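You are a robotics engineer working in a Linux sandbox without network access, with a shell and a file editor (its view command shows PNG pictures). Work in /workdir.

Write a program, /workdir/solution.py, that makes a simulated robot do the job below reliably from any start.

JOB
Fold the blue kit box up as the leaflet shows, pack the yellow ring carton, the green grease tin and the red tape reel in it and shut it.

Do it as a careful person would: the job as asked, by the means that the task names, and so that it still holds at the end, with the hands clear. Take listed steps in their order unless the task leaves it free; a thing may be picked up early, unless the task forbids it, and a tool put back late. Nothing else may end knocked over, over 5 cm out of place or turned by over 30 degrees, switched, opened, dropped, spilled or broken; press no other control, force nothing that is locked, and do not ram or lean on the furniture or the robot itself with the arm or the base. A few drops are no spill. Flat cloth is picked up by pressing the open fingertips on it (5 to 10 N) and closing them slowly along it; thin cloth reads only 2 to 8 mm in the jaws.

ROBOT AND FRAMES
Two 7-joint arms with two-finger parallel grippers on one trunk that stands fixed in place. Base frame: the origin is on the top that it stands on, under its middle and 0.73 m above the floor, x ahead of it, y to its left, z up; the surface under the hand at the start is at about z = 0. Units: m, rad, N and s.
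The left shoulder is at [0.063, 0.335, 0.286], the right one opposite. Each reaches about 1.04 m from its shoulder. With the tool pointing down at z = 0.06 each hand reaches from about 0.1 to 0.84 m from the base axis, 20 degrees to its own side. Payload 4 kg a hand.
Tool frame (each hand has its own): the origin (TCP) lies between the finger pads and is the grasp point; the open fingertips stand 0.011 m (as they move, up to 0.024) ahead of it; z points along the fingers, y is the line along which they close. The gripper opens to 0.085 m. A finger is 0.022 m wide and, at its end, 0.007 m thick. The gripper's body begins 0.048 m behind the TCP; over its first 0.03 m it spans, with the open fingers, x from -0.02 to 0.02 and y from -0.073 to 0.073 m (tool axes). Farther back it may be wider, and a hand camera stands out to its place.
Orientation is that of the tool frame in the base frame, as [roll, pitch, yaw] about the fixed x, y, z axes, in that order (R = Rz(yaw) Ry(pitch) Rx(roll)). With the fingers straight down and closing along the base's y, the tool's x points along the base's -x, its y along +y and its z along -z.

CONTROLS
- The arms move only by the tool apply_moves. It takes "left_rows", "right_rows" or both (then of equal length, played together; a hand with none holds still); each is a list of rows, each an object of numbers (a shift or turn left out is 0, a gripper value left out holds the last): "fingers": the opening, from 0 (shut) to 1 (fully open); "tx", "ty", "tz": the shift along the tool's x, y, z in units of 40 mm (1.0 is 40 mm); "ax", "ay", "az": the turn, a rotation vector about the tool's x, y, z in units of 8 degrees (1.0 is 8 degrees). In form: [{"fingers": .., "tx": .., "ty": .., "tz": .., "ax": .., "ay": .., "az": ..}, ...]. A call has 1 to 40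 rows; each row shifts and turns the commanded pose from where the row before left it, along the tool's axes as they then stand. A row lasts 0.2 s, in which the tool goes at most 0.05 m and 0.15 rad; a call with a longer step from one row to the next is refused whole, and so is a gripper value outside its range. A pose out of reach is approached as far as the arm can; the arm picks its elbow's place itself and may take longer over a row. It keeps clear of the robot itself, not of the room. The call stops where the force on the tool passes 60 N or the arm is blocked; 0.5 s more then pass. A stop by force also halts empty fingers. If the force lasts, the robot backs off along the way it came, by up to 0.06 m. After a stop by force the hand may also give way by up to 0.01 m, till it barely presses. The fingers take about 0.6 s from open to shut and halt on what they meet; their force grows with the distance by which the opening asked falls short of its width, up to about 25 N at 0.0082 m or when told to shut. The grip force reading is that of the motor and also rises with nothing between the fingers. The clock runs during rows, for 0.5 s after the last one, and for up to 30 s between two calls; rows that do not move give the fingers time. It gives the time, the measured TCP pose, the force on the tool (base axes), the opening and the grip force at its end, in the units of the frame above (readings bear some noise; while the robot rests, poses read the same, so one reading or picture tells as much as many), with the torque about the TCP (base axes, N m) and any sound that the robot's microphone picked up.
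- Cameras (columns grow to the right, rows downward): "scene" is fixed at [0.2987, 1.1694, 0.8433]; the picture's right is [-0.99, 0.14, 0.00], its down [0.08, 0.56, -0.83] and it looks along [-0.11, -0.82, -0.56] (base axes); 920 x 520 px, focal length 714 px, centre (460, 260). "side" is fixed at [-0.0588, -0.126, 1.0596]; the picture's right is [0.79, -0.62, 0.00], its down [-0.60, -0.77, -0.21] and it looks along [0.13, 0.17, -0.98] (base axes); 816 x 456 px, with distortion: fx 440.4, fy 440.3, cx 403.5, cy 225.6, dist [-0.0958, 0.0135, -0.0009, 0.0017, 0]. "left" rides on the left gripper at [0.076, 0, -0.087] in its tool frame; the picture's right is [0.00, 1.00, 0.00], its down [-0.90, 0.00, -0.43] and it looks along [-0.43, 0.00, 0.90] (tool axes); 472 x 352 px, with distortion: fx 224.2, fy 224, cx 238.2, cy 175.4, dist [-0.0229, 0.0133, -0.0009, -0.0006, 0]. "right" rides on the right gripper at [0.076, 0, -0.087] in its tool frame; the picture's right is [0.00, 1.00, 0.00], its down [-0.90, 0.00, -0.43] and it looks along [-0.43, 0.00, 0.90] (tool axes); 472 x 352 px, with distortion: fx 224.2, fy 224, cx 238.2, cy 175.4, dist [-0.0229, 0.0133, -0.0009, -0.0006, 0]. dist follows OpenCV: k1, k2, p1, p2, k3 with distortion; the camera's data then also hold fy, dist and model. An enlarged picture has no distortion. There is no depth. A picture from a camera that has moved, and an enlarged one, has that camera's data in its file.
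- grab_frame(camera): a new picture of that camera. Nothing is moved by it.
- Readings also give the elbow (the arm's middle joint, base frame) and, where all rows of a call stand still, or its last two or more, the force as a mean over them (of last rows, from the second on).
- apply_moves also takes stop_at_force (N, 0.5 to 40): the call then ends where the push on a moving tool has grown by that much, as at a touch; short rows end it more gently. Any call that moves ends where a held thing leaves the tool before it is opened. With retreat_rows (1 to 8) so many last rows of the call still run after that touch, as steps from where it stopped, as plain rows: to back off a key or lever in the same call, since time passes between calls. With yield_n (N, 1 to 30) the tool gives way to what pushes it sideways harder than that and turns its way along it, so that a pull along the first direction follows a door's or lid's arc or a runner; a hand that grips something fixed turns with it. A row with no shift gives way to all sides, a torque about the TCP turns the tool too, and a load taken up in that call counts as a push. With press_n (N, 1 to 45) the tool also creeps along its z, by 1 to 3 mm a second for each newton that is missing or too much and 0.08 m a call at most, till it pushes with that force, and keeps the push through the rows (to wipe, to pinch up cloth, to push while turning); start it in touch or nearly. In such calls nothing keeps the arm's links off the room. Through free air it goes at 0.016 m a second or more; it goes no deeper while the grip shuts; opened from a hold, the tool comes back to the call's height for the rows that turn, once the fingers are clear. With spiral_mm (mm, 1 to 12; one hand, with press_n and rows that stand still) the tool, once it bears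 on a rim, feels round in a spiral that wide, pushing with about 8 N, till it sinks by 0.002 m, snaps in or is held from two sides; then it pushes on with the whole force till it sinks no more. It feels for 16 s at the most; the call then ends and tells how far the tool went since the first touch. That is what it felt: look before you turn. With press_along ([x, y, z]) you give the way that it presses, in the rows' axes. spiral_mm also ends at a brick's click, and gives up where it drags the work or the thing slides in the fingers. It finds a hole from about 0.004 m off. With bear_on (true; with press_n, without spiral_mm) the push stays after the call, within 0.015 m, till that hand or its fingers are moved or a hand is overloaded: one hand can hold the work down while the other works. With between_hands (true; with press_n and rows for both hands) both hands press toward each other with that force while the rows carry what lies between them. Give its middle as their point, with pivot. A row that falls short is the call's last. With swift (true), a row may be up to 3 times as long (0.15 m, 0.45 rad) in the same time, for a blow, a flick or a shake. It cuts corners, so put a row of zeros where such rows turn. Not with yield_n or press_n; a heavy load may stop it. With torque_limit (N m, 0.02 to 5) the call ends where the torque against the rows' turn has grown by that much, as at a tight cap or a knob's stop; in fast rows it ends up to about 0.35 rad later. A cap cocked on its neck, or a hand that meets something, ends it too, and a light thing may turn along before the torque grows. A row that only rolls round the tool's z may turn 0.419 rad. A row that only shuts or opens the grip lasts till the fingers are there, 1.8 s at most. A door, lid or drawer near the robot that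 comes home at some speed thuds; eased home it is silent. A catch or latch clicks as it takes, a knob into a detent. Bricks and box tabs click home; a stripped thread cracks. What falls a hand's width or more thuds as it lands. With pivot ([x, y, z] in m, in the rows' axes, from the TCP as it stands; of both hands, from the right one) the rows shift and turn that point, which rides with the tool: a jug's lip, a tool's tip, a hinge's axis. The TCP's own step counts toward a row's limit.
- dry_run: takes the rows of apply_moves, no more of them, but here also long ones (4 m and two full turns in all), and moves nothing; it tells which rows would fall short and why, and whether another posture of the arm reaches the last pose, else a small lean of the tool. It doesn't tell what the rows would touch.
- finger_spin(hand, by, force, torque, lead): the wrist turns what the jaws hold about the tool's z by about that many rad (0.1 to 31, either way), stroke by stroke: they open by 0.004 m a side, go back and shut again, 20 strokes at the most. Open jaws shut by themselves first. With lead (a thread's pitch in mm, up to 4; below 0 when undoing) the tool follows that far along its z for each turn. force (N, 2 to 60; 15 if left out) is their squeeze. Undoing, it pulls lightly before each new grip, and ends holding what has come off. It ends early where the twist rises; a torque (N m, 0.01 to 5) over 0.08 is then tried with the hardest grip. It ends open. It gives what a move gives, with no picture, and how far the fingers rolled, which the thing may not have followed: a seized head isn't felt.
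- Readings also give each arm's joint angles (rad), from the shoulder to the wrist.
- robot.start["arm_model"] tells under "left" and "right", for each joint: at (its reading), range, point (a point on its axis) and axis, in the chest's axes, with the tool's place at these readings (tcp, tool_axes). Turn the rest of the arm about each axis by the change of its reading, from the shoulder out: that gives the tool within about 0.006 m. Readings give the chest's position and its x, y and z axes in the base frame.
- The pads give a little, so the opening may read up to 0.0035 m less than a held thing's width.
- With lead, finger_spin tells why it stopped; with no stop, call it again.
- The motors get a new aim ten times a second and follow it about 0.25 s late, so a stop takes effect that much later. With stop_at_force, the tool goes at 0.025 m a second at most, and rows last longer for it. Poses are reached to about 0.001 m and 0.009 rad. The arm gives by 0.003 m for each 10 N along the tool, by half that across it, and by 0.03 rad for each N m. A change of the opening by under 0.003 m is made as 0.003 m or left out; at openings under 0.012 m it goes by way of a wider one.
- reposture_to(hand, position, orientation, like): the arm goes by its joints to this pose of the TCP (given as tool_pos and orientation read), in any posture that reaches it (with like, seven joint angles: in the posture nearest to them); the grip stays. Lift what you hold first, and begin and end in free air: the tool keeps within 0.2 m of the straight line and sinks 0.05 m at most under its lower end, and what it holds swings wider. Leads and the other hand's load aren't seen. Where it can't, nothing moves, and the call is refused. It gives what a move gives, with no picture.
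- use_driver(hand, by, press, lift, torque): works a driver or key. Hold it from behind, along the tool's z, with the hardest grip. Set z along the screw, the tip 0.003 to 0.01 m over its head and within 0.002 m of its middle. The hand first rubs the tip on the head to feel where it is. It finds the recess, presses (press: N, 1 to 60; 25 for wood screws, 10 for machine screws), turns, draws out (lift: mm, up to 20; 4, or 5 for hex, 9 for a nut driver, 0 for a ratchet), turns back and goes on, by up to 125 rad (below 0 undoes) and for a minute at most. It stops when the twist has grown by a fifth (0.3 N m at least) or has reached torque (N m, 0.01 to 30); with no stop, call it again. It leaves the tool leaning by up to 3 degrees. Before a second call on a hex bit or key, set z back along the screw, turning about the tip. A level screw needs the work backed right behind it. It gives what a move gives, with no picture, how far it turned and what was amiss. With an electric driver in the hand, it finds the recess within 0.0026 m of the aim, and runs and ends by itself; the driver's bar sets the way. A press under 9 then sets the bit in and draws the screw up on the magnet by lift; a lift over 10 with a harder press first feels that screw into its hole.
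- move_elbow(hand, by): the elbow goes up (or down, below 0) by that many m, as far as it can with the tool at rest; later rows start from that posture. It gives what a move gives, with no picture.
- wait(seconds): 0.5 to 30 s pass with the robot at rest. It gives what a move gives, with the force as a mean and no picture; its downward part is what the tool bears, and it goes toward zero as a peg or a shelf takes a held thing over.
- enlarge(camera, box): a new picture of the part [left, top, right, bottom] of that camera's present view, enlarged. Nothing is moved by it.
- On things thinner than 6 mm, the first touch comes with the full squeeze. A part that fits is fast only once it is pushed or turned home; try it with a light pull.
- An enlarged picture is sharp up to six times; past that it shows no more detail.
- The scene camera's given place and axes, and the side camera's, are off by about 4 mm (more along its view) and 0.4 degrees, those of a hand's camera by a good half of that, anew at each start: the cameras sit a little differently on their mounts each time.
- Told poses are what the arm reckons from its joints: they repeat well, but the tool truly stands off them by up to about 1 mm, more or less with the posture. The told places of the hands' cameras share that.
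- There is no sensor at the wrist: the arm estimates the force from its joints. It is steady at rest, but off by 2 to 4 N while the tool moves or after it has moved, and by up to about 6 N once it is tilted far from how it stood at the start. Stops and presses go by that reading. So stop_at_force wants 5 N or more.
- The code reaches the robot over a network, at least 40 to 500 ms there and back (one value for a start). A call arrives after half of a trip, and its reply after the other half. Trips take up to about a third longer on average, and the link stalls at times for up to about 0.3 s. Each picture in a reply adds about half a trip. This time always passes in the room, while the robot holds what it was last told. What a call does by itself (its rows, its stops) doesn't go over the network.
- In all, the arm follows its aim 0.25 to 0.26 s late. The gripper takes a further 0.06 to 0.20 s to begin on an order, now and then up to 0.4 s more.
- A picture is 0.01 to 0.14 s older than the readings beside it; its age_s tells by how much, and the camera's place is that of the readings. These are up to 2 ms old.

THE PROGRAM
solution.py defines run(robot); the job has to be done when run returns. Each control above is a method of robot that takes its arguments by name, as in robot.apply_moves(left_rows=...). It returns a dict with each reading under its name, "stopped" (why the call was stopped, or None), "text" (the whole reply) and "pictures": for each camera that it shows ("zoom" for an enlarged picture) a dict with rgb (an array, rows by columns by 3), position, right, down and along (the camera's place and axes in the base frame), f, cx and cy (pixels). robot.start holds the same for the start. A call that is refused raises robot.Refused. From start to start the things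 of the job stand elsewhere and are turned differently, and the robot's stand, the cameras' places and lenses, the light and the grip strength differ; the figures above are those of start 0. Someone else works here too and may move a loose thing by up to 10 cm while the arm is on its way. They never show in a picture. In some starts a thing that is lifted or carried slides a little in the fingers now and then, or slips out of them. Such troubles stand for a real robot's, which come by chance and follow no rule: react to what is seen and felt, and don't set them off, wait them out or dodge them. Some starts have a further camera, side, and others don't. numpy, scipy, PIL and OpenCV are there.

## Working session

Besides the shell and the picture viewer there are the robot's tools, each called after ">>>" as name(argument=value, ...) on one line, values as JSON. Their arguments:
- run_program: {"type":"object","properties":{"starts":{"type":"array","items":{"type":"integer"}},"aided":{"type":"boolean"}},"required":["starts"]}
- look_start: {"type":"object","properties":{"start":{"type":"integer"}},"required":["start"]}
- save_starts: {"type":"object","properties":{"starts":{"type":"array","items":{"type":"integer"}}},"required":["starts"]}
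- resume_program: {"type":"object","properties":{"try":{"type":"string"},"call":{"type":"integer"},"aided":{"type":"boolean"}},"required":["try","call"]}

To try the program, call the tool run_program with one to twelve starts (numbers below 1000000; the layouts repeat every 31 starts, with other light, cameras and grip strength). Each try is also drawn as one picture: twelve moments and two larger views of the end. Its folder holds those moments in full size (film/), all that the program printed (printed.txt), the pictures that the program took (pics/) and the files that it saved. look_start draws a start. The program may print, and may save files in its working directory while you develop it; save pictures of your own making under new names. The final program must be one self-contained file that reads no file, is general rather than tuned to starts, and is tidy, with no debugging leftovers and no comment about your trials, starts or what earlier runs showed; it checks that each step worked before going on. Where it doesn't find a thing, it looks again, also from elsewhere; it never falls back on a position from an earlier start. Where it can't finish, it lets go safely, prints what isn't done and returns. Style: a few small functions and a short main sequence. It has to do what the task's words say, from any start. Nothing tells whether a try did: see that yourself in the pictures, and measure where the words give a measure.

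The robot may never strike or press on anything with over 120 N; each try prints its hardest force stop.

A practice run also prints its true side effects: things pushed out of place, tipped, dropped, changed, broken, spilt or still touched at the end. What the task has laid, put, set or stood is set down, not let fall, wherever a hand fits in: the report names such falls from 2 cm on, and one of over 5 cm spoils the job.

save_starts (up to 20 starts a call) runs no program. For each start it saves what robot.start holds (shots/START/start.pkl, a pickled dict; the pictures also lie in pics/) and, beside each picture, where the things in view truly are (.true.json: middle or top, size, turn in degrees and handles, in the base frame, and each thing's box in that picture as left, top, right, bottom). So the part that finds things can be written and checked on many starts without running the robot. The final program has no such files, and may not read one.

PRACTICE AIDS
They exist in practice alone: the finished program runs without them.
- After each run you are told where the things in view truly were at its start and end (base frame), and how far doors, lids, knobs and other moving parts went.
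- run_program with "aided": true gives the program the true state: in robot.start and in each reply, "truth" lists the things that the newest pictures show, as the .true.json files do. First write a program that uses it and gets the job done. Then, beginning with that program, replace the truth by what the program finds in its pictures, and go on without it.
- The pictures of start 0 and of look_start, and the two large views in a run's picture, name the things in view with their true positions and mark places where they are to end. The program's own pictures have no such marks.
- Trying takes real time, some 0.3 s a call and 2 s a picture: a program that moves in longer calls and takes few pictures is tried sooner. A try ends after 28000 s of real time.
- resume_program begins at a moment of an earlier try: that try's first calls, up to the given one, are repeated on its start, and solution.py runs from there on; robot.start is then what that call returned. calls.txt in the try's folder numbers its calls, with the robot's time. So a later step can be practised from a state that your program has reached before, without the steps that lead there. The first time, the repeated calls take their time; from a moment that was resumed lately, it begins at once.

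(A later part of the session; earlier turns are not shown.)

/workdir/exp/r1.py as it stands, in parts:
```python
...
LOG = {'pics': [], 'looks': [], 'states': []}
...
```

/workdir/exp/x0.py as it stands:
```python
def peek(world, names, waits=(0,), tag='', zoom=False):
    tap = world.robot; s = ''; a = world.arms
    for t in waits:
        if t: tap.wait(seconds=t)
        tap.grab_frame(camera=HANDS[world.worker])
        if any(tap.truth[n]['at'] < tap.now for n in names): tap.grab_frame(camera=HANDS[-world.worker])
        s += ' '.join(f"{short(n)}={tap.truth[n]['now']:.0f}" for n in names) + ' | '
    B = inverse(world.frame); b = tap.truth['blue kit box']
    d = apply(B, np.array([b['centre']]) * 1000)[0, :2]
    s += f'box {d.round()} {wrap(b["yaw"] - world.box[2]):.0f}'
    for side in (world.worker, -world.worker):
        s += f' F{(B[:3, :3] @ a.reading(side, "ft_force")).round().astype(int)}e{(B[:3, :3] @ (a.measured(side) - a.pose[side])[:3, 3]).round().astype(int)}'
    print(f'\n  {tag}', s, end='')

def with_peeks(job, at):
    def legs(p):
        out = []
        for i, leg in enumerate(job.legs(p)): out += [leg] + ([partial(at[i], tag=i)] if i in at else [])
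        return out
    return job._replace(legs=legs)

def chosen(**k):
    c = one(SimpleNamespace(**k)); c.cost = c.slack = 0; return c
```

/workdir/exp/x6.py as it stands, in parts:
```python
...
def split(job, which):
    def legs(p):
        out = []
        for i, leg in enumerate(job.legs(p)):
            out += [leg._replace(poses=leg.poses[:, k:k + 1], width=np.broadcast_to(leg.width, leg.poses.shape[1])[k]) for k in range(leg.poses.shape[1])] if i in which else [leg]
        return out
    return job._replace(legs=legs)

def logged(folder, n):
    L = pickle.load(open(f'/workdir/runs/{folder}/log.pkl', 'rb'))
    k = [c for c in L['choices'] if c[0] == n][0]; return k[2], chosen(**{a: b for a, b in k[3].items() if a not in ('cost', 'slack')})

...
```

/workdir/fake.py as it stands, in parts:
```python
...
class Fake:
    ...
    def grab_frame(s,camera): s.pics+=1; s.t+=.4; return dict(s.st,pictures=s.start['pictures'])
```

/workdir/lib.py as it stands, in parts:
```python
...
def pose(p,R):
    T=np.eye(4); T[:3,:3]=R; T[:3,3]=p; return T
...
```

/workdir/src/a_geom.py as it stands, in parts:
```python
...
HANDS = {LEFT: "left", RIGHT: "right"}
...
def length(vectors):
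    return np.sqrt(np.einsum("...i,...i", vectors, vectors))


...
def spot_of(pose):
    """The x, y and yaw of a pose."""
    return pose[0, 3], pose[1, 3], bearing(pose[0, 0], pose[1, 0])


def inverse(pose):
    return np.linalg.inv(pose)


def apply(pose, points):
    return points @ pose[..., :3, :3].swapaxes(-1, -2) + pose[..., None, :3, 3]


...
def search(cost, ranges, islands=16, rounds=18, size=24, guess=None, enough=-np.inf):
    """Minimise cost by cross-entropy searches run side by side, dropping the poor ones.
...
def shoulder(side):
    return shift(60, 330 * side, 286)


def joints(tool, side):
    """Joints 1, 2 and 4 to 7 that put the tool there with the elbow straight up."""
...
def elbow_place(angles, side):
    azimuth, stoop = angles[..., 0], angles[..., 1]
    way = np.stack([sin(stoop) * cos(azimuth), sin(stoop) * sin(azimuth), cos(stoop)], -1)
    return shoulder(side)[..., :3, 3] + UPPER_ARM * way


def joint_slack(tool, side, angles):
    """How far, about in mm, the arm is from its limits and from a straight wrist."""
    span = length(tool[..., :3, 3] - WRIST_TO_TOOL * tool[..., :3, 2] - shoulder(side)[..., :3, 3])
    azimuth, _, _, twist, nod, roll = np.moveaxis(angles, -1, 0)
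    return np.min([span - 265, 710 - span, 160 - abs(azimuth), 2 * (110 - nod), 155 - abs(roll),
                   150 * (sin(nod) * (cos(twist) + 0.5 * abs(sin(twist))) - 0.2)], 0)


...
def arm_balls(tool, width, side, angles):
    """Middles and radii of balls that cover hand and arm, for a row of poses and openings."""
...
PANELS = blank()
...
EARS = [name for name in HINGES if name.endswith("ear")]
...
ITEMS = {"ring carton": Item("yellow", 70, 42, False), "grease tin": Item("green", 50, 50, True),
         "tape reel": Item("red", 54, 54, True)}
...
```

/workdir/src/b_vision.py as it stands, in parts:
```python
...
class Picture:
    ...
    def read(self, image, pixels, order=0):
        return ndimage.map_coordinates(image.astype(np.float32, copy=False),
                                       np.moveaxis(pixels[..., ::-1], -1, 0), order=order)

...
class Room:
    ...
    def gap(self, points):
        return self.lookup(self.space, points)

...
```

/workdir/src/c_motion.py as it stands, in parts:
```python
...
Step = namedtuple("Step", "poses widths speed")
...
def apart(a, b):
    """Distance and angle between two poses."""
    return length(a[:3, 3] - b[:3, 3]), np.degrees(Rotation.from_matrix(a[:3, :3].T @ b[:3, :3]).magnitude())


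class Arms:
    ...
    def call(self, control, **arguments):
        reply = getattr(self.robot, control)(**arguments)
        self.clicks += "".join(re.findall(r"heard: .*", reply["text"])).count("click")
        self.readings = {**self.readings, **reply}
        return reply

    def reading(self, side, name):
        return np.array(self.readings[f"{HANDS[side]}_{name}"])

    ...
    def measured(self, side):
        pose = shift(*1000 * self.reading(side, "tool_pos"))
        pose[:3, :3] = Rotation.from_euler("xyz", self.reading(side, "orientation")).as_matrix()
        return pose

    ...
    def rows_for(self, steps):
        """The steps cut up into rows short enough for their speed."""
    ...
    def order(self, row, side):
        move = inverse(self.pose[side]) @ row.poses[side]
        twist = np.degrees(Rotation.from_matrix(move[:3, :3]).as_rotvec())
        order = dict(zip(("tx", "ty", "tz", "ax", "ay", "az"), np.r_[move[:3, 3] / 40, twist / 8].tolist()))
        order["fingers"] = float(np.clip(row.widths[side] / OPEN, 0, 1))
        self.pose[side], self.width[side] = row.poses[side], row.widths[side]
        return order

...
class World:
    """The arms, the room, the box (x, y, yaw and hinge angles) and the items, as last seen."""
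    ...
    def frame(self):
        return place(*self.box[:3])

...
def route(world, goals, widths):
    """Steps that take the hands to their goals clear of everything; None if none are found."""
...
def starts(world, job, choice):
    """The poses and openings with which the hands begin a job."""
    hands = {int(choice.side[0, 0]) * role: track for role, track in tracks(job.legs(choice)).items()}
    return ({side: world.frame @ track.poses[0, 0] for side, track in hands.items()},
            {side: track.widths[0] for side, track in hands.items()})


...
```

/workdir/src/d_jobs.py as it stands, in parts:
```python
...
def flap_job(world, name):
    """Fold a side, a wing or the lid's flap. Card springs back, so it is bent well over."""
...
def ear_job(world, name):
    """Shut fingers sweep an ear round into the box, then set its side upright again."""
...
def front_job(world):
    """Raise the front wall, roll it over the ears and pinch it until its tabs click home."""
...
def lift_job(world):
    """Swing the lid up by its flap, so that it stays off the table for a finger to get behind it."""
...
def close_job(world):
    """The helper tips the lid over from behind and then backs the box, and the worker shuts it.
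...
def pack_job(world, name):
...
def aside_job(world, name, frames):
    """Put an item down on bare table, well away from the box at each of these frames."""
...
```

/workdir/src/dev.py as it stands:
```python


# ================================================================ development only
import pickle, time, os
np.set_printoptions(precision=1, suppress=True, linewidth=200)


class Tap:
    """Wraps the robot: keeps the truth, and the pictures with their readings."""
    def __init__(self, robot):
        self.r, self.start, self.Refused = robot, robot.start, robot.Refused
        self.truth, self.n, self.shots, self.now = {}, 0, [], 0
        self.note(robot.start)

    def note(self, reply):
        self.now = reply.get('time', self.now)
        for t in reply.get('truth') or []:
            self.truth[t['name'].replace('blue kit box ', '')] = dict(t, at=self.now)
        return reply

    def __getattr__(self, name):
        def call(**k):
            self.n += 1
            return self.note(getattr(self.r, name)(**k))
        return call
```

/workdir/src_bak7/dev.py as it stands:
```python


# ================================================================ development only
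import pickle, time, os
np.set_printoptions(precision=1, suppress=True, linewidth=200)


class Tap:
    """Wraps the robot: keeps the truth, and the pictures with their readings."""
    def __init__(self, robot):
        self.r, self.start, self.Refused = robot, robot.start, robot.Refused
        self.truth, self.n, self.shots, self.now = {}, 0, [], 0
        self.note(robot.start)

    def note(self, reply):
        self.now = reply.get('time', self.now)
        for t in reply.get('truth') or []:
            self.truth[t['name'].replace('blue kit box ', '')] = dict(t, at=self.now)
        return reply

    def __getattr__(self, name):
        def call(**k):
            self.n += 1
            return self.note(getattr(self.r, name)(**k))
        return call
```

```bash
cd /workdir && cat > /tmp/w2.py <<'EOF'
import json,numpy as np
d=json.load(open('runs/117_start166/pics/000_scene.json'))
print(d)
def bp(u,v,z=0):
    r=np.array(d['right'])*(u-d['cx'])/d['f']+np.array(d['down'])*(v-d['cy'])/d['f']+np.array(d['along'])
    p=np.array(d['position']); return (p+r*(z-p[2])/r[2])*1000
for uv in [(400,151),(480,150),(310,151),(620,330),(650,420),(200,420)]: print(uv,bp(*uv).round())
EOF
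python /tmp/w2.py; cat rm4.py | head -40; ls shots | wc -l
```

```text
{'position': [0.2464, 1.3281, 0.7968], 'right': [-0.9997, 0.0255, 0.0], 'down': [0.0138, 0.5388, -0.8423], 'along': [-0.0215, -0.842, -0.539], 'f': 714.3, 'cx': 460.0, 'cy': 260.0, 'age_s': 0.095}
(400, 151) [ 364. -470.    0.]
(480, 150) [ 146. -471.    0.]
(310, 151) [ 608. -476.    0.]
(620, 330) [-66. 324.   0.]
(650, 420) [-65. 546.   0.]
(200, 420) [625. 528.   0.]
from vlog import *
pts=grid((-900,-1100),(1100,1100),10)
def table(P,th,steep):
    m=np.zeros(pts.shape[:2],bool)
    for p in P:
        w=p.read(p.colours['wood']&(p.coolness<-th),p.project(pts))>0
        m|=w&(length(pts-p.eye)<steep*p.eye[2])
    wood=ndimage.binary_opening(m,np.ones((4,4)))
    labels,_=ndimage.label(wood); wood&=np.bincount(labels.ravel())[labels]>150
    ways=np.arange(0,180,.5); across=pts[wood][:,:2]@np.array([cos(ways),sin(ways)])
    w=np.ptp(np.percentile(across,(.5,99.5),axis=0),axis=0); i=w.argmin()
    a=across[:,i]; b=pts[wood][:,:2]@np.array([-sin(ways[i]),cos(ways[i])])
    return f'{ways[i]:5.1f} [{a.min():5.0f} {a.max():5.0f} {b.min():5.0f} {b.max():5.0f}]'
for f in sorted(glob.glob('runs/*/room.pkl')):
    run=f.split('/')[1]
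    if not os.path.exists(os.path.dirname(f)+'/log.pkl'): continue
    if 'from' in pickle.load(open(os.path.dirname(f)+'/log.pkl','rb')): continue
    try: L=Log(run)
    except Exception as e: continue
    if not any(p['first'] for p in L.L['pics']): continue
    P=[L.pic(i) for i in range(14)]
    print(run.ljust(12),table(P,.28,99),table(P,.45,99),table(P,.45,3.5),table([p for p in P if p.camera!='side'],.45,3.5),flush=True)
31
```

```bash
cd /workdir && cat > /tmp/w3.py <<'EOF'
import sys,pickle,glob,re
sys.path.insert(0,'/workdir')
exec(''.join(open(f'/workdir/src/{n}.py').read() for n in ['a_geom']))
best={}
for f in sorted(glob.glob('runs/*/room.pkl'), key=lambda f:int(f.split('/')[1].split('_')[0])):
    s=int(re.search(r'start(\d+)',f).group(1)); best[s%31]=f
for k in sorted(best):
    room=pickle.load(open(best[k],'rb'))
    if 'extent' not in room: continue
    sh=[apply(inverse(room['frame']), shoulder(s)[:3,3][None])[0,:2] for s in HANDS]
    e=room['extent']
    print(k,best[k].split('/')[1],'yaw %.0f'%spot_of(room['frame'])[2],'back',[int(e[1,0]-s[0]) for s in sh],'low',[int(s[1]-e[0,1]) for s in sh],'high',[int(e[1,1]-s[1]) for s in sh])
EOF
python /tmp/w3.py; cat t4.py | head -70; cat t4all.sh t4sum.sh; nproc
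```

```text
0 117_start155 yaw -0 back [586, 581] low [865, 205] high [767, 1427]
1 117_start156 yaw 45 back [174, 641] low [1228, 761] high [641, 1108]
2 117_start157 yaw 0 back [535, 535] low [1225, 565] high [225, 885]
3 117_start158 yaw 45 back [167, 634] low [1242, 775] high [485, 952]
4 117_start159 yaw 0 back [598, 604] low [880, 220] high [765, 1425]
5 117_start160 yaw 45 back [174, 641] low [1235, 768] high [155, 621]
6 117_start161 yaw 0 back [595, 595] low [865, 205] high [765, 1425]
7 117_start162 yaw 45 back [167, 634] low [1228, 761] high [804, 1270]
8 117_start163 yaw -0 back [593, 587] low [975, 315] high [767, 1427]
9 117_start164 yaw 46 back [174, 644] low [1231, 769] high [423, 886]
10 117_start165 yaw 180 back [454, 455] low [465, 1125] high [815, 155]
11 117_start166 yaw 0 back [585, 585] low [815, 155] high [765, 1425]
12 100_start74 yaw 46 back [165, 636] low [1235, 773] high [394, 857]
13 108_start106 yaw 0 back [603, 609] low [1199, 539] high [766, 1425]
14 100_start76 yaw 0 back [585, 585] low [1185, 525] high [155, 815]
15 103_start108 yaw -1 back [600, 588] low [877, 217] high [580, 1240]
16 103_start109 yaw 45 back [167, 634] low [1228, 761] high [188, 655]
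17 103_start110 yaw 0 back [589, 595] low [814, 155] high [765, 1425]
18 103_start111 yaw 45 back [174, 641] low [1228, 761] high [155, 621]
19 103_start112 yaw -0 back [595, 589] low [1170, 510] high [766, 1426]
20 100_start82 yaw 44 back [176, 639] low [1235, 764] high [154, 625]
21 103_start114 yaw 0 back [585, 585] low [1075, 415] high [515, 1175]
22 103_start115 yaw 45 back [181, 648] low [1263, 796] high [471, 938]
23 110_start147 yaw 46 back [180, 651] low [1236, 774] high [154, 617]
24 114_start117 yaw -0 back [544, 538] low [1132, 472] high [768, 1428]
25 116_start118 yaw 0 back [598, 604] low [920, 260] high [765, 1425]
26 100_start88 yaw 180 back [462, 468] low [167, 827] high [1436, 776]
27 110_start120 yaw 0 back [595, 595] low [975, 315] high [315, 975]
28 110_start121 yaw 0 back [585, 585] low [875, 215] high [765, 1425]
29 110_start122 yaw -0 back [591, 585] low [814, 155] high [677, 1337]
30 110_start123 yaw 0 back [585, 585] low [815, 155] high [765, 1425]
# offline run of the planner on a layout, with perfect sight
import sys,os,glob
os.environ['OMP_NUM_THREADS']=os.environ['OPENBLAS_NUM_THREADS']='1'
exec(''.join(open(f).read() for f in sorted(glob.glob('src/[a-e]_*.py'))+['src/dev.py']))
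from fake import Fake
from layouts import things
def make(n):
    f=Fake(n,globals()); w=World(f); T=things(n); b=T['blue kit box']
    w.box[:3]=b['centre'][0]*1000,b['centre'][1]*1000,b['yaw']
    for k,it in ITEMS.items():
        t=T.get(it.colour+' '+k) or {'centre':[-.0,-.55],'yaw':0}; w.items[k]=(t['centre'][0]*1000,t['centre'][1]*1000,t['yaw'])
    seen=[w.picture(c,f.start) for c in w.mounts]
    l=T.get('leaflet') or {'centre':{10:[-.30,.2],26:[-.34,-.2]}[n],'yaw':90}
    L=place(l['centre'][0]*1000,l['centre'][1]*1000,l['yaw'])
    global from_above
    real=from_above; of=Room.find_table
    def find(s):
        global from_above
        of(s)
        if n not in (10,26):
            q=apply(inverse(s.frame@L*1 if False else s.frame),L[None,:3,3])[0]
        from_above=lambda pics,c,P:~((abs(apply(inverse(L),P)[...,:2])<(225,108)).all(-1))
    Room.find_table=find; w.room=Room(seen,w.frame,w.items.values()); Room.find_table=of; from_above=real
    w.arms.get_ready(); return f,w
def observe(world,expected=(),moved_to=None): world.expect({"lid":94} if world.lid_home else dict(expected),moved_to)
def still_there(world,frame): pass
def item_still_there(world,name): pass
def item_in_place(world,name): pass
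def bear_down(world,role,force): pass
def catch_edge(world,hinge,choice): pass
def note_give(world,choice): pass
def lid_follows(world,home): world.lid_home=True; world.expect({"lid":94})
def edge_is_held(world,hinge): pass
def take_hold(world,name): world.held=name
op=perform
def perform(world,job,c):
    t=world.robot.t; op(world,job,c)
    short=''.join(x[0] for x in job.name.split()[2:]) if job.name.startswith('fold') else job.name.split()[0]
    out.append(f"{short}:{'RL'[int(c.side[0,0])>0]}{c.cost:.0f}/{c.slack:.0f}"+(f"{world.box[:3].round().astype(int).tolist()}" if short=='move' else ''))
    if V: print('  ',out[-1],f'{world.robot.t-t:.0f}s',{k:round(float(v[0,0]),1) for k,v in vars(c).items() if np.shape(v)==(1,1)})
V='-v' in sys.argv
if __name__=='__main__':
  for n in [int(a) for a in sys.argv[1:] if a!='-v']:
    f,w=make(n); out=[]; t0=time.process_time()
    try:
        for _ in range(30):
            jobs=next_jobs(w)
            if not jobs: break
            perform(w,*arrange(w,jobs))
    except Trouble as e: out.append('TROUBLE '+str(e))
    except ValueError as e:
        if V: raise
        out.append('ERR '+str(e)[:40])
    print(n,f'sim {f.t:.0f} cpu {time.process_time()-t0:.0f}',' '.join(out),flush=True)
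#!/bin/sh
cd /workdir; (python t4.py $(seq 0 2 30) > v/a.txt 2>&1 & python t4.py $(seq 1 2 29) > v/b.txt 2>&1; wait); sort -n v/a.txt v/b.txt
#!/bin/sh
cd /workdir; sort -n v/a.txt v/b.txt | sed 's/\[[-0-9, ]*\]//g' | awk '{n=gsub(/move:/,"m:"); print $0, "MOVES", n}' > v/c.txt; awk '{print $1,"t"$3,"cpu"$5,"m"$NF}' v/c.txt | tr '\n' ';'; echo; grep -E "TROUBLE|ERR|Trace" v/c.txt
2
```

```bash
cd /workdir && for r in 156 165 157; do echo "== $r"; cat runs/117_start$r/printed.txt | cut -c1-1500; done
```

```text
== 156
NOSIDE [22] ls L14/2>90   [38] set tin R3/25 [51] move L1/15 [58] rs R7/10>92   [75] lfe L1/16>91,90  >91,90   [93] rbe R4/13>88,92  >88,92   [113] lbe R7/10>92,89   [130] move R2/15 [137] rfe L6/14>86,92   [150] move L12/0 ! rs 83/92; [160] fw L7/6 (drift 45 short 60 @161) !LOST x 270/287,y -245/-205,yaw -140/-144,rfe 88/56; Trouble: the box is not as it was
 !LOST x 270/287,y -245/-205,yaw -140/-144,rfe 88/56;[182] rfe L6/7>89,92   *leaflet moved 8* [195] move L2/16 [205] fw L5/6>89,94,85  clicks2 [230] rlw R13/2>94 mv5  [250] llw R16/2>93   [273] lf R7/13>58   [292] raise R3/15>23,5   [308] pack carton L6/3 [326] pack tin R4/9 [342] pack reel R4/15 Trouble: the tape reel is not in the fingers
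[371] pack reel R4/16 [387] shut L13/0  (drift 122 short 2 @413)The box is folded, packed and shut.
end 904s cpu 67
== 165
NOSIDE [22] rs R9/4>89   [44] move R15/12 ! fw 91/0; [53] move R24/8 ! fw 91/0; !LOST fw 91/0; !LOST fw 91/0; Trouble: no way was found to fold the left side
[82] move R28/2 Trouble: no way was found to fold the left side
[106] move R12/2 [117] ls R16/-1 (drift 117 short 1 @119)>90   [134] rfe L3/12>89,89   [147] rbe L4/11>87,90   [159] lbe R18/1 !LOST x 204/226,y 136/95,yaw -0/8,lbe 86/23;>23,90 mv47  [172] lbe R5/9>90,90   [185] lfe R13/0>89,90   [199] fw L9/0>89,92,88  clicks2 [226] move R1/17 [235] rlw L8/4>91 mv7  [255] set carton L9/19 Trouble: the ring carton is not in the fingers
[285] move R2/14 [294] llw R6/6>95   [311] set carton L14/1 [331] move L10/12 [339] lf R5/8>37   [357] raise L22/0>18,-1   [374] pack carton L8/5 (drift 291 short 255 @375) <393 cruise<travel<perform9 l[293,45,146]F[0,0,-1] r[596,-16,359]F[0,1,0]> Trouble: stopped in row 8 (left hand): the held thing left the tool; the commanded pose is now the measured one
 !LOST x 18/27,y -178/-164,yaw -57/-59,lf 39/48;[415] pack carton L4/16 [431] pack tin L4/14 [449] pack reel L12/-0 [468] move L29/2 (drift 118 short 1 @472) [479] shut R12/0 (drift 24 short 32 @480) The box is folded, packed and shut.
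end 1241s cpu 222
== 157
NOSIDE [26] ls L18/1 ! rfe 53/0;>89   [49] move L5/10 [59] move L2/11 [67] rs L8/1>50   [86] rs L2/15>93   [98] rfe L4/13>90,92   [111] lfe L12/2>89,90   [126] move L2/22 ! bw 59/-0; [134] lbe L10/11 ! bw 59/-0;>86,90   [147] set carton L8/17 [161] move L2/12 [169] rbe L7/7>88,92   [180] fw L4/9>89,94,85  clicks2 [203] set carton L4/15 [217] move L12/2 [226] rlw L7/2>97   [243] llw L10/5>98   [264] move R5/3 [272] lf L10/2>52   [291] raise R15/0>25,0   [306] pack carton R1/18 [322] pack tin R5/12 (drift 144 short 1 @326) *leaflet moved 838* [342] pack reel R10/13 *leaflet moved 838* [360] move R9/13 [367] move L19/2 (drift 122 short 1 @369) [376] shut L12/12 The box is folded, packed and shut.
end 1040s cpu 121
```

```bash
cd /workdir && cat > exp/y2.py <<'EOF'
# replay the travel to a logged job, with a dry run and the joints
ORIGINAL = True
def run0(robot):
    world = World(robot); a = world.arms; tap = world.robot
    name, c = logged(*LOG['from']); c.frame = world.frame[None, None]
    part = name.replace('fold the ', ''); item = [n for n in ITEMS if n in name]
    job = (front_job(world) if part == 'front wall' else ear_job(world, part) if part in EARS else flap_job(world, part) if part in PANELS
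           else aside_job(world, item[0], world.frame[None]) if 'aside' in name else pack_job(world, item[0]) if item else close_job(world) if 'shut' in name else lift_job(world))
    goals, widths = starts(world, job, c)
    def show(tag):
        for s in HANDS:
            print(tag, HANDS[s][0], np.degrees(a.reading(s, 'joint angles')).round().astype(int).tolist(), 'nom', joints(a.pose[s], s).round().astype(int).tolist(), 'off', np.round(apart(a.pose[s], a.measured(s))).tolist(), 'drift', round(length(1000 * a.reading(s, "elbow") - elbow_place(joints(a.pose[s], s), s))))
    show('start')
    for s in goals: print('goal', HANDS[s], joints(goals[s], s).round().astype(int).tolist())
    for k in range(TRIALS):
        steps = route(world, {**a.pose, **goals}, widths)
        keep = dict(a.pose), dict(a.width)
        rows = a.rows_for(steps)[:40]
        orders = {name + "_rows": [a.order(row, side) for row in rows] for side, name in HANDS.items()}
        a.pose, a.width = keep
        print(len(rows), 'rows', tap.dry_run(**orders)['text'][:420].replace('\n', ' '))
        for s in HANDS: print('   ', HANDS[s][0], *[joints(r.poses[s], s).round().astype(int).tolist() for r in rows[::max(1, len(rows) // 5)]])
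TRIALS = 2
EOF
./mk2 exp/r1.py exp/x0.py exp/x6.py exp/y2.py; grep -n "" runs/117_start165/calls.txt | sed -n '372,380p;478,483p'; grep -n "" runs/117_start156/calls.txt | sed -n '158,166p'
```

```text
372:372 925.0 s apply_moves
373:373 925.2 s grab_frame
374:374 925.6 s grab_frame
375:375 933.0 s apply_moves
376:376 934.2 s wait
377:377 936.2 s apply_moves
378:378 939.8 s reposture_to
379:379 941.1 s wait
380:380 942.8 s apply_moves
478:478 1147.5 s grab_frame
479:479 1147.9 s grab_frame
480:480 1152.1 s apply_moves
481:481 1153.3 s wait
482:482 1154.3 s apply_moves
483:483 1157.8 s apply_moves
158:158 352.6 s apply_moves
159:159 352.9 s grab_frame
160:160 353.4 s grab_frame
161:161 359.9 s apply_moves
162:162 361.2 s wait
163:163 362.4 s apply_moves
164:164 364.7 s apply_moves
165:165 366.4 s apply_moves
166:166 366.7 s grab_frame
```

>>> resume_program(try="117_start156", call=160, aided=true)

```text
start 156: the program ran to its end; ended at 355 s after 2 calls; force stops 0; side effects: kit box right side is still touched; picture: runs/119_start156/film.png
truly, at the start (base frame, m): blue kit box middle [0.257, -0.273, 0.002], turned -128.0 degrees; yellow ring carton middle [0.01, -0.135, 0.009], turned 41.0 degrees; blue kit box inside top [0.258, -0.274, 0.003], turned -128.0 degrees; green grease tin middle [0.52, -0.548, 0.009], turned 113.0 degrees; red tape reel middle [0.379, -0.621, 0.009], turned 129.0 degrees; leaflet middle [0.423, -0.084, 0.133], turned -49.0 degrees; blue kit box left side middle [0.319, -0.193, 0.002], turned to 0.0 degrees (shut 90.0, open 0.0); blue kit box left front ear middle [0.238, -0.13, 0.002], turned to 0.0 degrees (shut 90.0, open 0.0); blue kit box right lid wing middle [0.358, -0.468, 0.002], turned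 to 0.0 degrees (shut 90.0, open 0.0); blue kit box left back ear middle [0.398, -0.255, 0.002], turned to 0.0 degrees (shut 90.0, open 0.0); blue kit box lid flap middle [0.484, -0.45, 0.002], turned to 0.0 degrees (shut 90.0, open 0.0); blue kit box lid middle [0.412, -0.394, 0.002], turned to 0.0 degrees (shut 90.0, open 0.0); blue kit box right back ear middle [0.274, -0.414, 0.002], turned to 0.0 degrees (shut 90.0, open 0.0); blue kit box front wall middle [0.177, -0.211, 0.002], turned to -0.0 degrees (shut 90.0, open 0.0); blue kit box wall top middle [0.159, -0.197, 0.002], turned to 0.0 degrees (shut 90.0, open 0.0); blue kit box inner wall middle [0.141, -0.183, 0.002], turned to 0.0 degrees (shut 90.0, open 0.0)
truly, at the end (base frame, m): blue kit box middle [0.27, -0.246, 0.002], turned -140.0 degrees; yellow ring carton middle [0.01, -0.135, 0.009], turned 41.0 degrees; blue kit box inside top [0.271, -0.247, 0.003], turned -140.0 degrees; green grease tin middle [0.473, -0.681, 0.009], turned -38.0 degrees; red tape reel middle [0.379, -0.621, 0.009], turned 129.0 degrees; blue kit box right side middle [0.206, -0.3, 0.021], turned to 83.0 degrees (shut 90.0, open 0.0); blue kit box right front ear middle [0.173, -0.224, 0.024], turned to 85.9 degrees (shut 90.0, open 0.0); blue kit box right back ear middle [0.274, -0.346, 0.024], turned to 88.4 degrees (shut 90.0, open 0.0); blue kit box front wall middle [0.205, -0.169, 0.002], turned to 0.3 degrees (shut 90.0, open 0.0); blue kit box wall top middle [0.19, -0.151, 0.002], turned to -0.0 degrees (shut 90.0, open 0.0); blue kit box inner wall middle [0.175, -0.134, 0.002], turned to -0.0 degrees (shut 90.0, open 0.0); blue kit box left front ear middle [0.264, -0.149, 0.021], turned to 90.3 degrees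 (shut 90.0, open 0.0); blue kit box back wall middle [0.336, -0.323, 0.002], turned to -0.3 degrees (shut 90.0, open 0.0); blue kit box left side middle [0.333, -0.193, 0.021], turned to 89.2 degrees (shut 90.0, open 0.0); blue kit box left back ear middle [0.366, -0.267, 0.021], turned to 92.1 degrees (shut 90.0, open 0.0); blue kit box right lid wing middle [0.329, -0.458, 0.002], turned to 0.2 degrees (shut 90.0, open 0.0)
truly, parts that move: blue kit box left side turns from 90 (shut) to 0 (open) degrees: 0 at the start, 0 to 146.4 on the way, 89.2 at the end; blue kit box left front ear turns from 90 (shut) to 0 (open) degrees: 0 at the start, -41.5 to 90.7 on the way, 90.3 at the end; blue kit box right lid wing turns from 90 (shut) to 0 (open) degrees: 0 at the start, 0 to 0.2 on the way, 0.2 at the end; blue kit box left back ear turns from 90 (shut) to 0 (open) degrees: 0 at the start, -41.5 to 92.3 on the way, 92.1 at the end; blue kit box lid flap turns from 90 (shut) to 0 (open) degrees: 0 at the start, 0 to 0 on the way, -0 at the end; blue kit box lid turns from 90 (shut) to 0 (open) degrees: 0 at the start, -0.2 to 0 on the way, -0.1 at the end; blue kit box right back ear turns from 90 (shut) to 0 (open) degrees: 0 at the start, -70.2 to 88.6 on the way, 88.4 at the end; blue kit box front wall turns from 90 (shut) to 0 (open) degrees: -0 at the start, -0 to 0.3 on the way, 0.3 at the end
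start l [79, 53, -13, 82, 43, 42, -67] nom [-87, 47, 78, 25, 45, -52] off [60.0, 0.0] drift 60
start r [-64, 15, 17, 137, -34, 54, -56] nom [-78, 15, 137, 31, 51, 61] off [1.0, 0.0] drift 22
goal left [-77, 35, 102, 4, 40, -130]
goal right [-12, 20, 135, 26, 35, 50]
15 rows every row is in reach
    l [-86, 47, 80, 23, 44, -57] [-84, 44, 85, 19, 43, -73] [-82, 41, 89, 15, 43, -89] [-80, 39, 94, 11, 42, -104] [-79, 36, 99, 7, 41, -119]
    r [-74, 15, 137, 31, 49, 60] [-61, 16, 136, 30, 46, 58] [-47, 17, 136, 29, 43, 56] [-34, 18, 135, 28, 40, 54] [-21, 19, 135, 27, 37, 52]
15 rows every row is in reach
    l [-86, 47, 80, 23, 44, -57] [-84, 44, 85, 19, 43, -73] [-82, 41, 89, 15, 43, -89] [-80, 39, 94, 11, 42, -104] [-79, 36, 99, 7, 41, -119]
    r [-74, 15, 137, 31, 49, 60] [-61, 16, 136, 30, 46, 58] [-47, 17, 136, 29, 43, 56] [-34, 18, 135, 28, 40, 54] [-21, 19, 135, 27, 37, 52]
end 353s cpu 1
```

>>> resume_program(try="117_start165", call=374, aided=true)

```text
start 165: the program ran to its end; ended at 928 s after 2 calls; force stops 0; side effects: kit box is still touched; picture: runs/120_start165/film.png
truly, at the start (base frame, m): blue kit box middle [0.138, 0.168, 0.002], turned 6.0 degrees; yellow ring carton middle [0.131, -0.155, 0.009], turned 42.0 degrees; blue kit box inside top [0.137, 0.17, 0.003], turned 6.0 degrees; green grease tin middle [0.247, 0.491, 0.009], turned -49.0 degrees; red tape reel middle [0.133, 0.536, 0.009], turned -20.0 degrees; blue kit box right front ear middle [0.249, 0.077, 0.002], turned to 0.0 degrees (shut 90.0, open 0.0); blue kit box right side middle [0.238, 0.179, 0.002], turned to 0.0 degrees (shut 90.0, open 0.0); blue kit box inner wall middle [0.154, 0.022, 0.002], turned to 0.0 degrees (shut 90.0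, open 0.0); blue kit box wall top middle [0.151, 0.044, 0.002], turned to 0.0 degrees (shut 90.0, open 0.0); blue kit box front wall middle [0.149, 0.067, 0.002], turned to -0.0 degrees (shut 90.0, open 0.0); blue kit box right back ear middle [0.227, 0.279, 0.002], turned to 0.0 degrees (shut 90.0, open 0.0); blue kit box right lid wing middle [0.207, 0.377, 0.002], turned to 0.0 degrees (shut 90.0, open 0.0); blue kit box left front ear middle [0.049, 0.055, 0.002], turned to 0.0 degrees (shut 90.0, open 0.0); blue kit box back wall middle [0.126, 0.268, 0.002], turned to -0.0 degrees (shut 90.0, open 0.0)
truly, at the end (base frame, m): blue kit box middle [0.018, -0.178, 0.001], turned -57.0 degrees; yellow ring carton middle [0.174, 0.62, 0.009], turned -152.0 degrees; blue kit box inside top [0.019, -0.178, 0.003], turned -57.0 degrees; green grease tin middle [0.247, 0.491, 0.009], turned -49.0 degrees; red tape reel middle [0.133, 0.536, 0.009], turned -20.0 degrees; blue kit box inner wall middle [-0.044, -0.219, 0.021], turned to 87.6 degrees (shut 90.0, open 0.0); blue kit box wall top middle [-0.048, -0.221, 0.04], turned to 91.4 degrees (shut 90.0, open 0.0); blue kit box front wall middle [-0.05, -0.223, 0.021], turned to 89.2 degrees (shut 90.0, open 0.0); blue kit box left front ear middle [-0.079, -0.173, 0.021], turned to 89.5 degrees (shut 90.0, open 0.0); blue kit box left side middle [-0.027, -0.11, 0.021], turned to 90.2 degrees (shut 90.0, open 0.0); blue kit box right front ear middle [-0.016, -0.269, 0.021], turned to 89.5 degrees (shut 90.0, open 0.0); blue kit box right side middle [0.063, -0.247, 0.021], turned to 89.7 degrees (shut 90.0, open 0.0); blue kit box left back ear middle [0.051, -0.086, 0.021], turned to 89.3 degrees (shut 90.0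, open 0.0); blue kit box back wall middle [0.102, -0.124, 0.008], turned to 18.5 degrees (shut 90.0, open 0.0); blue kit box right back ear middle [0.117, -0.185, 0.021], turned to 87.2 degrees (shut 90.0, open 0.0); blue kit box right lid wing middle [0.219, -0.139, 0.051], turned to 90.7 degrees (shut 90.0, open 0.0)
truly, parts that move: blue kit box right front ear turns from 90 (shut) to 0 (open) degrees: 0 at the start, -39.9 to 90 on the way, 89.5 at the end; blue kit box right side turns from 90 (shut) to 0 (open) degrees: 0 at the start, 0 to 145.1 on the way, 89.7 at the end; blue kit box inner wall turns from 90 (shut) to 0 (open) degrees: 0 at the start, 0 to 101.2 on the way, 87.6 at the end; blue kit box wall top turns from 90 (shut) to 0 (open) degrees: 0 at the start, 0 to 95.1 on the way, 91.4 at the end; blue kit box front wall turns from 90 (shut) to 0 (open) degrees: -0 at the start, -0.1 to 90.7 on the way, 89.2 at the end; blue kit box right back ear turns from 90 (shut) to 0 (open) degrees: 0 at the start, -39.9 to 87.2 on the way, 87.2 at the end; blue kit box right lid wing turns from 90 (shut) to 0 (open) degrees: 0 at the start, 0 to 157.8 on the way, 90.7 at the end; blue kit box left front ear turns from 90 (shut) to 0 (open) degrees: 0 at the start, -41.1 to 90 on the way, 89.5 at the end
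start l [95, 39, 7, 71, 7, 90, -32] nom [-81, 36, 85, 16, 77, -28] off [123.0, 1.0] drift 64
start r [160, 43, 3, 140, 41, 32, -148] nom [158, 27, 139, -30, 46, 134] off [75.0, 0.0] drift 117
goal left [68, 21, 128, 0, 31, 39]
goal right [45, 23, 114, 21, 64, 86]
29 rows every row is in reach
    l [-76, 34, 85, 16, 76, -29] [-52, 25, 86, 17, 72, -31] [-29, 16, 90, 19, 68, -29] [-6, 9, 99, 20, 64, -18] [13, 8, 111, 19, 59, 1] [45, 15, 125, 9, 44, 30]
    r [158, 24, 139, -30, 48, 133] [150, 12, 140, -29, 57, 129] [132, 3, 139, -25, 59, 123] [99, 2, 135, -17, 54, 116] [64, 8, 129, -6, 45, 107] [38, 21, 119, 13, 48, 93]
30 rows every row is in reach
    l [-76, 34, 88, 17, 74, -25] [-46, 27, 102, 23, 57, -8] [-7, 18, 115, 15, 46, 14] [38, 15, 123, -2, 41, 32] [58, 18, 126, -3, 36, 37]
    r [158, 26, 139, -28, 44, 136] [153, 20, 137, -15, 37, 137] [131, 8, 138, -10, 43, 103] [83, 4, 132, -4, 62, 61] [58, 14, 122, 9, 65, 70]
end 926s cpu 2
```

```bash
cd /workdir && cat > exp/y3.py <<'EOF'
ORIGINAL = True
def run0(robot):
    world = World(robot); a = world.arms; tap = world.robot
    goal = dict(a.pose); a.pose = {s: a.measured(s) for s in HANDS}
    for tag, poses in (('now', a.pose), ('goal', goal)):
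        B = {s: arm_balls(poses[s][None], a.width[s], s, joints(poses[s][None], s)) for s in HANDS}
        d = length(B[1][0][0][:, None] - B[-1][0][0][None]) - B[1][1][:, None] - B[-1][1]
        i, j = np.unravel_index(d.argmin(), d.shape); print(tag, 'gap', d.min().round(), i, j, [poses[s][:3, 3].round() for s in HANDS])
        for s in HANDS: g = world.room.gap(B[s][0][0]) - B[s][1]; print('   room', HANDS[s], g.min().round(), g.argmin(), 'joint', joint_slack(poses[s], s, joints(poses[s], s)).round())
    rows = a.rows_for([Step(goal, {}, 20)])
    orders = {name + "_rows": [a.order(row, side) for row in rows] for side, name in HANDS.items()}
    print(tap.dry_run(**orders)['text'][:900])
    r = a.call('apply_moves', **orders); print(r['stopped'], [np.round(apart(a.pose[s], a.measured(s))) for s in HANDS]); print(r['text'][-300:])
    for c in world.mounts: tap.grab_frame(camera=c)
EOF
./mk2 exp/r1.py exp/x0.py exp/x6.py exp/y3.py
```

```text
(no output)
```

>>> resume_program(try="117_start156", call=160, aided=true)

```text
start 156: the program ran to its end; ended at 358 s after 5 calls; force stops 0; side effects: none; picture: runs/121_start156/film.png
truly, at the start (base frame, m): blue kit box middle [0.257, -0.273, 0.002], turned -128.0 degrees; yellow ring carton middle [0.01, -0.135, 0.009], turned 41.0 degrees; blue kit box inside top [0.258, -0.274, 0.003], turned -128.0 degrees; green grease tin middle [0.52, -0.548, 0.009], turned 113.0 degrees; red tape reel middle [0.379, -0.621, 0.009], turned 129.0 degrees; leaflet middle [0.423, -0.084, 0.133], turned -49.0 degrees; blue kit box left side middle [0.319, -0.193, 0.002], turned to 0.0 degrees (shut 90.0, open 0.0); blue kit box left front ear middle [0.238, -0.13, 0.002], turned to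 0.0 degrees (shut 90.0, open 0.0); blue kit box right lid wing middle [0.358, -0.468, 0.002], turned to 0.0 degrees (shut 90.0, open 0.0); blue kit box left back ear middle [0.398, -0.255, 0.002], turned to 0.0 degrees (shut 90.0, open 0.0); blue kit box lid flap middle [0.484, -0.45, 0.002], turned to 0.0 degrees (shut 90.0, open 0.0); blue kit box lid middle [0.412, -0.394, 0.002], turned to 0.0 degrees (shut 90.0, open 0.0); blue kit box right back ear middle [0.274, -0.414, 0.002], turned to 0.0 degrees (shut 90.0, open 0.0); blue kit box front wall middle [0.177, -0.211, 0.002], turned to -0.0 degrees (shut 90.0, open 0.0); blue kit box wall top middle [0.159, -0.197, 0.002], turned to 0.0 degrees (shut 90.0, open 0.0); blue kit box inner wall middle [0.141, -0.183, 0.002], turned to 0.0 degrees (shut 90.0, open 0.0)
truly, at the end (base frame, m): blue kit box middle [0.27, -0.246, 0.002], turned -140.0 degrees; yellow ring carton middle [0.01, -0.135, 0.009], turned 41.0 degrees; blue kit box inside top [0.271, -0.247, 0.003], turned -140.0 degrees; green grease tin middle [0.473, -0.681, 0.009], turned -38.0 degrees; red tape reel middle [0.379, -0.621, 0.009], turned 129.0 degrees; blue kit box right side middle [0.206, -0.3, 0.021], turned to 82.9 degrees (shut 90.0, open 0.0); blue kit box right front ear middle [0.173, -0.224, 0.024], turned to 85.9 degrees (shut 90.0, open 0.0); blue kit box right back ear middle [0.274, -0.346, 0.024], turned to 88.4 degrees (shut 90.0, open 0.0); blue kit box front wall middle [0.205, -0.169, 0.002], turned to 0.3 degrees (shut 90.0, open 0.0); blue kit box wall top middle [0.19, -0.151, 0.002], turned to -0.0 degrees (shut 90.0, open 0.0); blue kit box left front ear middle [0.264, -0.149, 0.021], turned to 90.3 degrees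 (shut 90.0, open 0.0); blue kit box back wall middle [0.336, -0.323, 0.002], turned to -0.2 degrees (shut 90.0, open 0.0); blue kit box inner wall middle [0.175, -0.134, 0.002], turned to -0.0 degrees (shut 90.0, open 0.0); blue kit box left side middle [0.333, -0.193, 0.021], turned to 89.2 degrees (shut 90.0, open 0.0); blue kit box right lid wing middle [0.329, -0.458, 0.002], turned to 0.2 degrees (shut 90.0, open 0.0); blue kit box left back ear middle [0.366, -0.267, 0.021], turned to 92.1 degrees (shut 90.0, open 0.0)
truly, parts that move: blue kit box left side turns from 90 (shut) to 0 (open) degrees: 0 at the start, 0 to 89.2 on the way, 89.2 at the end; blue kit box left front ear turns from 90 (shut) to 0 (open) degrees: 0 at the start, 0 to 90.3 on the way, 90.3 at the end; blue kit box right lid wing turns from 90 (shut) to 0 (open) degrees: 0 at the start, 0 to 0.2 on the way, 0.2 at the end; blue kit box left back ear turns from 90 (shut) to 0 (open) degrees: 0 at the start, 0 to 92.1 on the way, 92.1 at the end; blue kit box lid flap turns from 90 (shut) to 0 (open) degrees: 0 at the start, 0 to 0 on the way, 0 at the end; blue kit box lid turns from 90 (shut) to 0 (open) degrees: 0 at the start, 0 to 0 on the way, 0 at the end; blue kit box right back ear turns from 90 (shut) to 0 (open) degrees: 0 at the start, 0 to 88.4 on the way, 88.4 at the end; blue kit box front wall turns from 90 (shut) to 0 (open) degrees: -0 at the start, -0 to 0.3 on the way, 0.3 at the end
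now gap 74.0 11 0 [array([ 189., -283.,   38.]), array([ 216., -471.,  146.])]
   room left -7.0 19 joint 71.0
   room right 79.0 26 joint 24.0
goal gap 38.0 19 26 [array([ 189., -291.,   98.]), array([ 216., -472.,  145.])]
   room left -1.0 17 joint 73.0
   room right 79.0 26 joint 23.0
left hand would fall short: row 3 (row 3: the arm would meet the other arm; short by 0.005 m and 0.0 rad; no clear posture reaches the last pose from here; it does with the tool turned by [-0.244, 0.017, -0.087] rad about the base axes)
stopped in row 3 (left hand): the arm was blocked (arm near the robot's body); the commanded pose is now the measured one [array([20.,  0.]), array([1., 0.])]
ght joints allow a turn about the tool's z of: [3.142, -6.283]
chest position: [-0.0, 0.0, 0.2859]
chest axes: [[1.0, 0.0, 0.0], [0.0, 1.0, 0.0], [0.0, 0.0, 1.0]]
stops so far: 1
stopped in row 3 (left hand): the arm was blocked (arm near the robot's body); the commanded pose is now the measured one
end 356s cpu 1
```

>>> resume_program(try="117_start165", call=374, aided=true)

```text
start 165: the program ran to its end; ended at 930 s after 5 calls; force stops 0; side effects: none; picture: runs/122_start165/film.png
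truly, at the start (base frame, m): blue kit box middle [0.138, 0.168, 0.002], turned 6.0 degrees; yellow ring carton middle [0.131, -0.155, 0.009], turned 42.0 degrees; blue kit box inside top [0.137, 0.17, 0.003], turned 6.0 degrees; green grease tin middle [0.247, 0.491, 0.009], turned -49.0 degrees; red tape reel middle [0.133, 0.536, 0.009], turned -20.0 degrees; blue kit box right front ear middle [0.249, 0.077, 0.002], turned to 0.0 degrees (shut 90.0, open 0.0); blue kit box right side middle [0.238, 0.179, 0.002], turned to 0.0 degrees (shut 90.0, open 0.0); blue kit box inner wall middle [0.154, 0.022, 0.002], turned to 0.0 degrees (shut 90.0, open 0.0); blue kit box wall top middle [0.151, 0.044, 0.002], turned to 0.0 degrees (shut 90.0, open 0.0); blue kit box front wall middle [0.149, 0.067, 0.002], turned to -0.0 degrees (shut 90.0, open 0.0); blue kit box right back ear middle [0.227, 0.279, 0.002], turned to 0.0 degrees (shut 90.0, open 0.0); blue kit box right lid wing middle [0.207, 0.377, 0.002], turned to 0.0 degrees (shut 90.0, open 0.0); blue kit box left front ear middle [0.049, 0.055, 0.002], turned to 0.0 degrees (shut 90.0, open 0.0); blue kit box back wall middle [0.126, 0.268, 0.002], turned to -0.0 degrees (shut 90.0, open 0.0)
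truly, at the end (base frame, m): blue kit box middle [0.018, -0.178, 0.002], turned -57.0 degrees; yellow ring carton middle [0.174, 0.62, 0.009], turned -152.0 degrees; blue kit box inside top [0.019, -0.178, 0.003], turned -57.0 degrees; green grease tin middle [0.247, 0.491, 0.009], turned -49.0 degrees; red tape reel middle [0.133, 0.536, 0.009], turned -20.0 degrees; blue kit box wall top middle [-0.048, -0.221, 0.04], turned to 91.4 degrees (shut 90.0, open 0.0); blue kit box inner wall middle [-0.045, -0.219, 0.021], turned to 87.6 degrees (shut 90.0, open 0.0); blue kit box front wall middle [-0.05, -0.223, 0.021], turned to 89.2 degrees (shut 90.0, open 0.0); blue kit box left front ear middle [-0.079, -0.174, 0.021], turned to 89.5 degrees (shut 90.0, open 0.0); blue kit box left side middle [-0.027, -0.11, 0.021], turned to 90.2 degrees (shut 90.0, open 0.0); blue kit box lid flap middle [0.245, -0.03, 0.072], turned to 48.1 degrees (shut 90.0, open 0.0); blue kit box right side middle [0.063, -0.247, 0.021], turned to 89.7 degrees (shut 90.0, open 0.0); blue kit box left back ear middle [0.051, -0.086, 0.021], turned to 89.3 degrees (shut 90.0, open 0.0); blue kit box right lid wing middle [0.219, -0.139, 0.051], turned to 90.7 degrees (shut 90.0, open 0.0); blue kit box lid middle [0.179, -0.073, 0.036], turned to -1.9 degrees (shut 90.0, open 0.0); blue kit box right back ear middle [0.117, -0.185, 0.021], turned to 87.2 degrees (shut 90.0, open 0.0)
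truly, parts that move: blue kit box right front ear turns from 90 (shut) to 0 (open) degrees: 0 at the start, 0 to 0 on the way, 0 at the end; blue kit box right side turns from 90 (shut) to 0 (open) degrees: 0 at the start, 0 to 89.7 on the way, 89.7 at the end; blue kit box inner wall turns from 90 (shut) to 0 (open) degrees: 0 at the start, 0 to 87.6 on the way, 87.6 at the end; blue kit box wall top turns from 90 (shut) to 0 (open) degrees: 0 at the start, 0 to 91.4 on the way, 91.4 at the end; blue kit box front wall turns from 90 (shut) to 0 (open) degrees: -0 at the start, -0 to 89.2 on the way, 89.2 at the end; blue kit box right back ear turns from 90 (shut) to 0 (open) degrees: 0 at the start, 0 to 87.2 on the way, 87.2 at the end; blue kit box right lid wing turns from 90 (shut) to 0 (open) degrees: 0 at the start, 0 to 90.7 on the way, 90.7 at the end; blue kit box left front ear turns from 90 (shut) to 0 (open) degrees: 0 at the start, 0 to 89.5 on the way, 89.5 at the end
now gap 24.0 19 26 [array([ 106., -129.,  223.]), array([ -22., -176.,   27.])]
   room left 21.0 15 joint 39.0
   room right 59.0 26 joint 2.0
goal gap 79.0 19 26 [array([208., -74., 182.]), array([ -21., -176.,  102.])]
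   room left 60.0 26 joint 65.0
   room right 62.0 26 joint 2.0
every row is in reach
None [array([0., 0.]), array([6., 0.])]
435, 0.571, 0.792, -2.389]
right_elbow: [-0.1158, -0.244, 0.659]
left joints allow a turn about the tool's z of: [4.189, -2.967]
right joints allow a turn about the tool's z of: [0.873, -4.014]
chest position: [-0.0001, -0.0001, 0.2858]
chest axes: [[1.0, 0.0, 0.0], [0.0, 1.0, 0.0], [0.0, 0.0, 1.0]]
end 929s cpu 1
```

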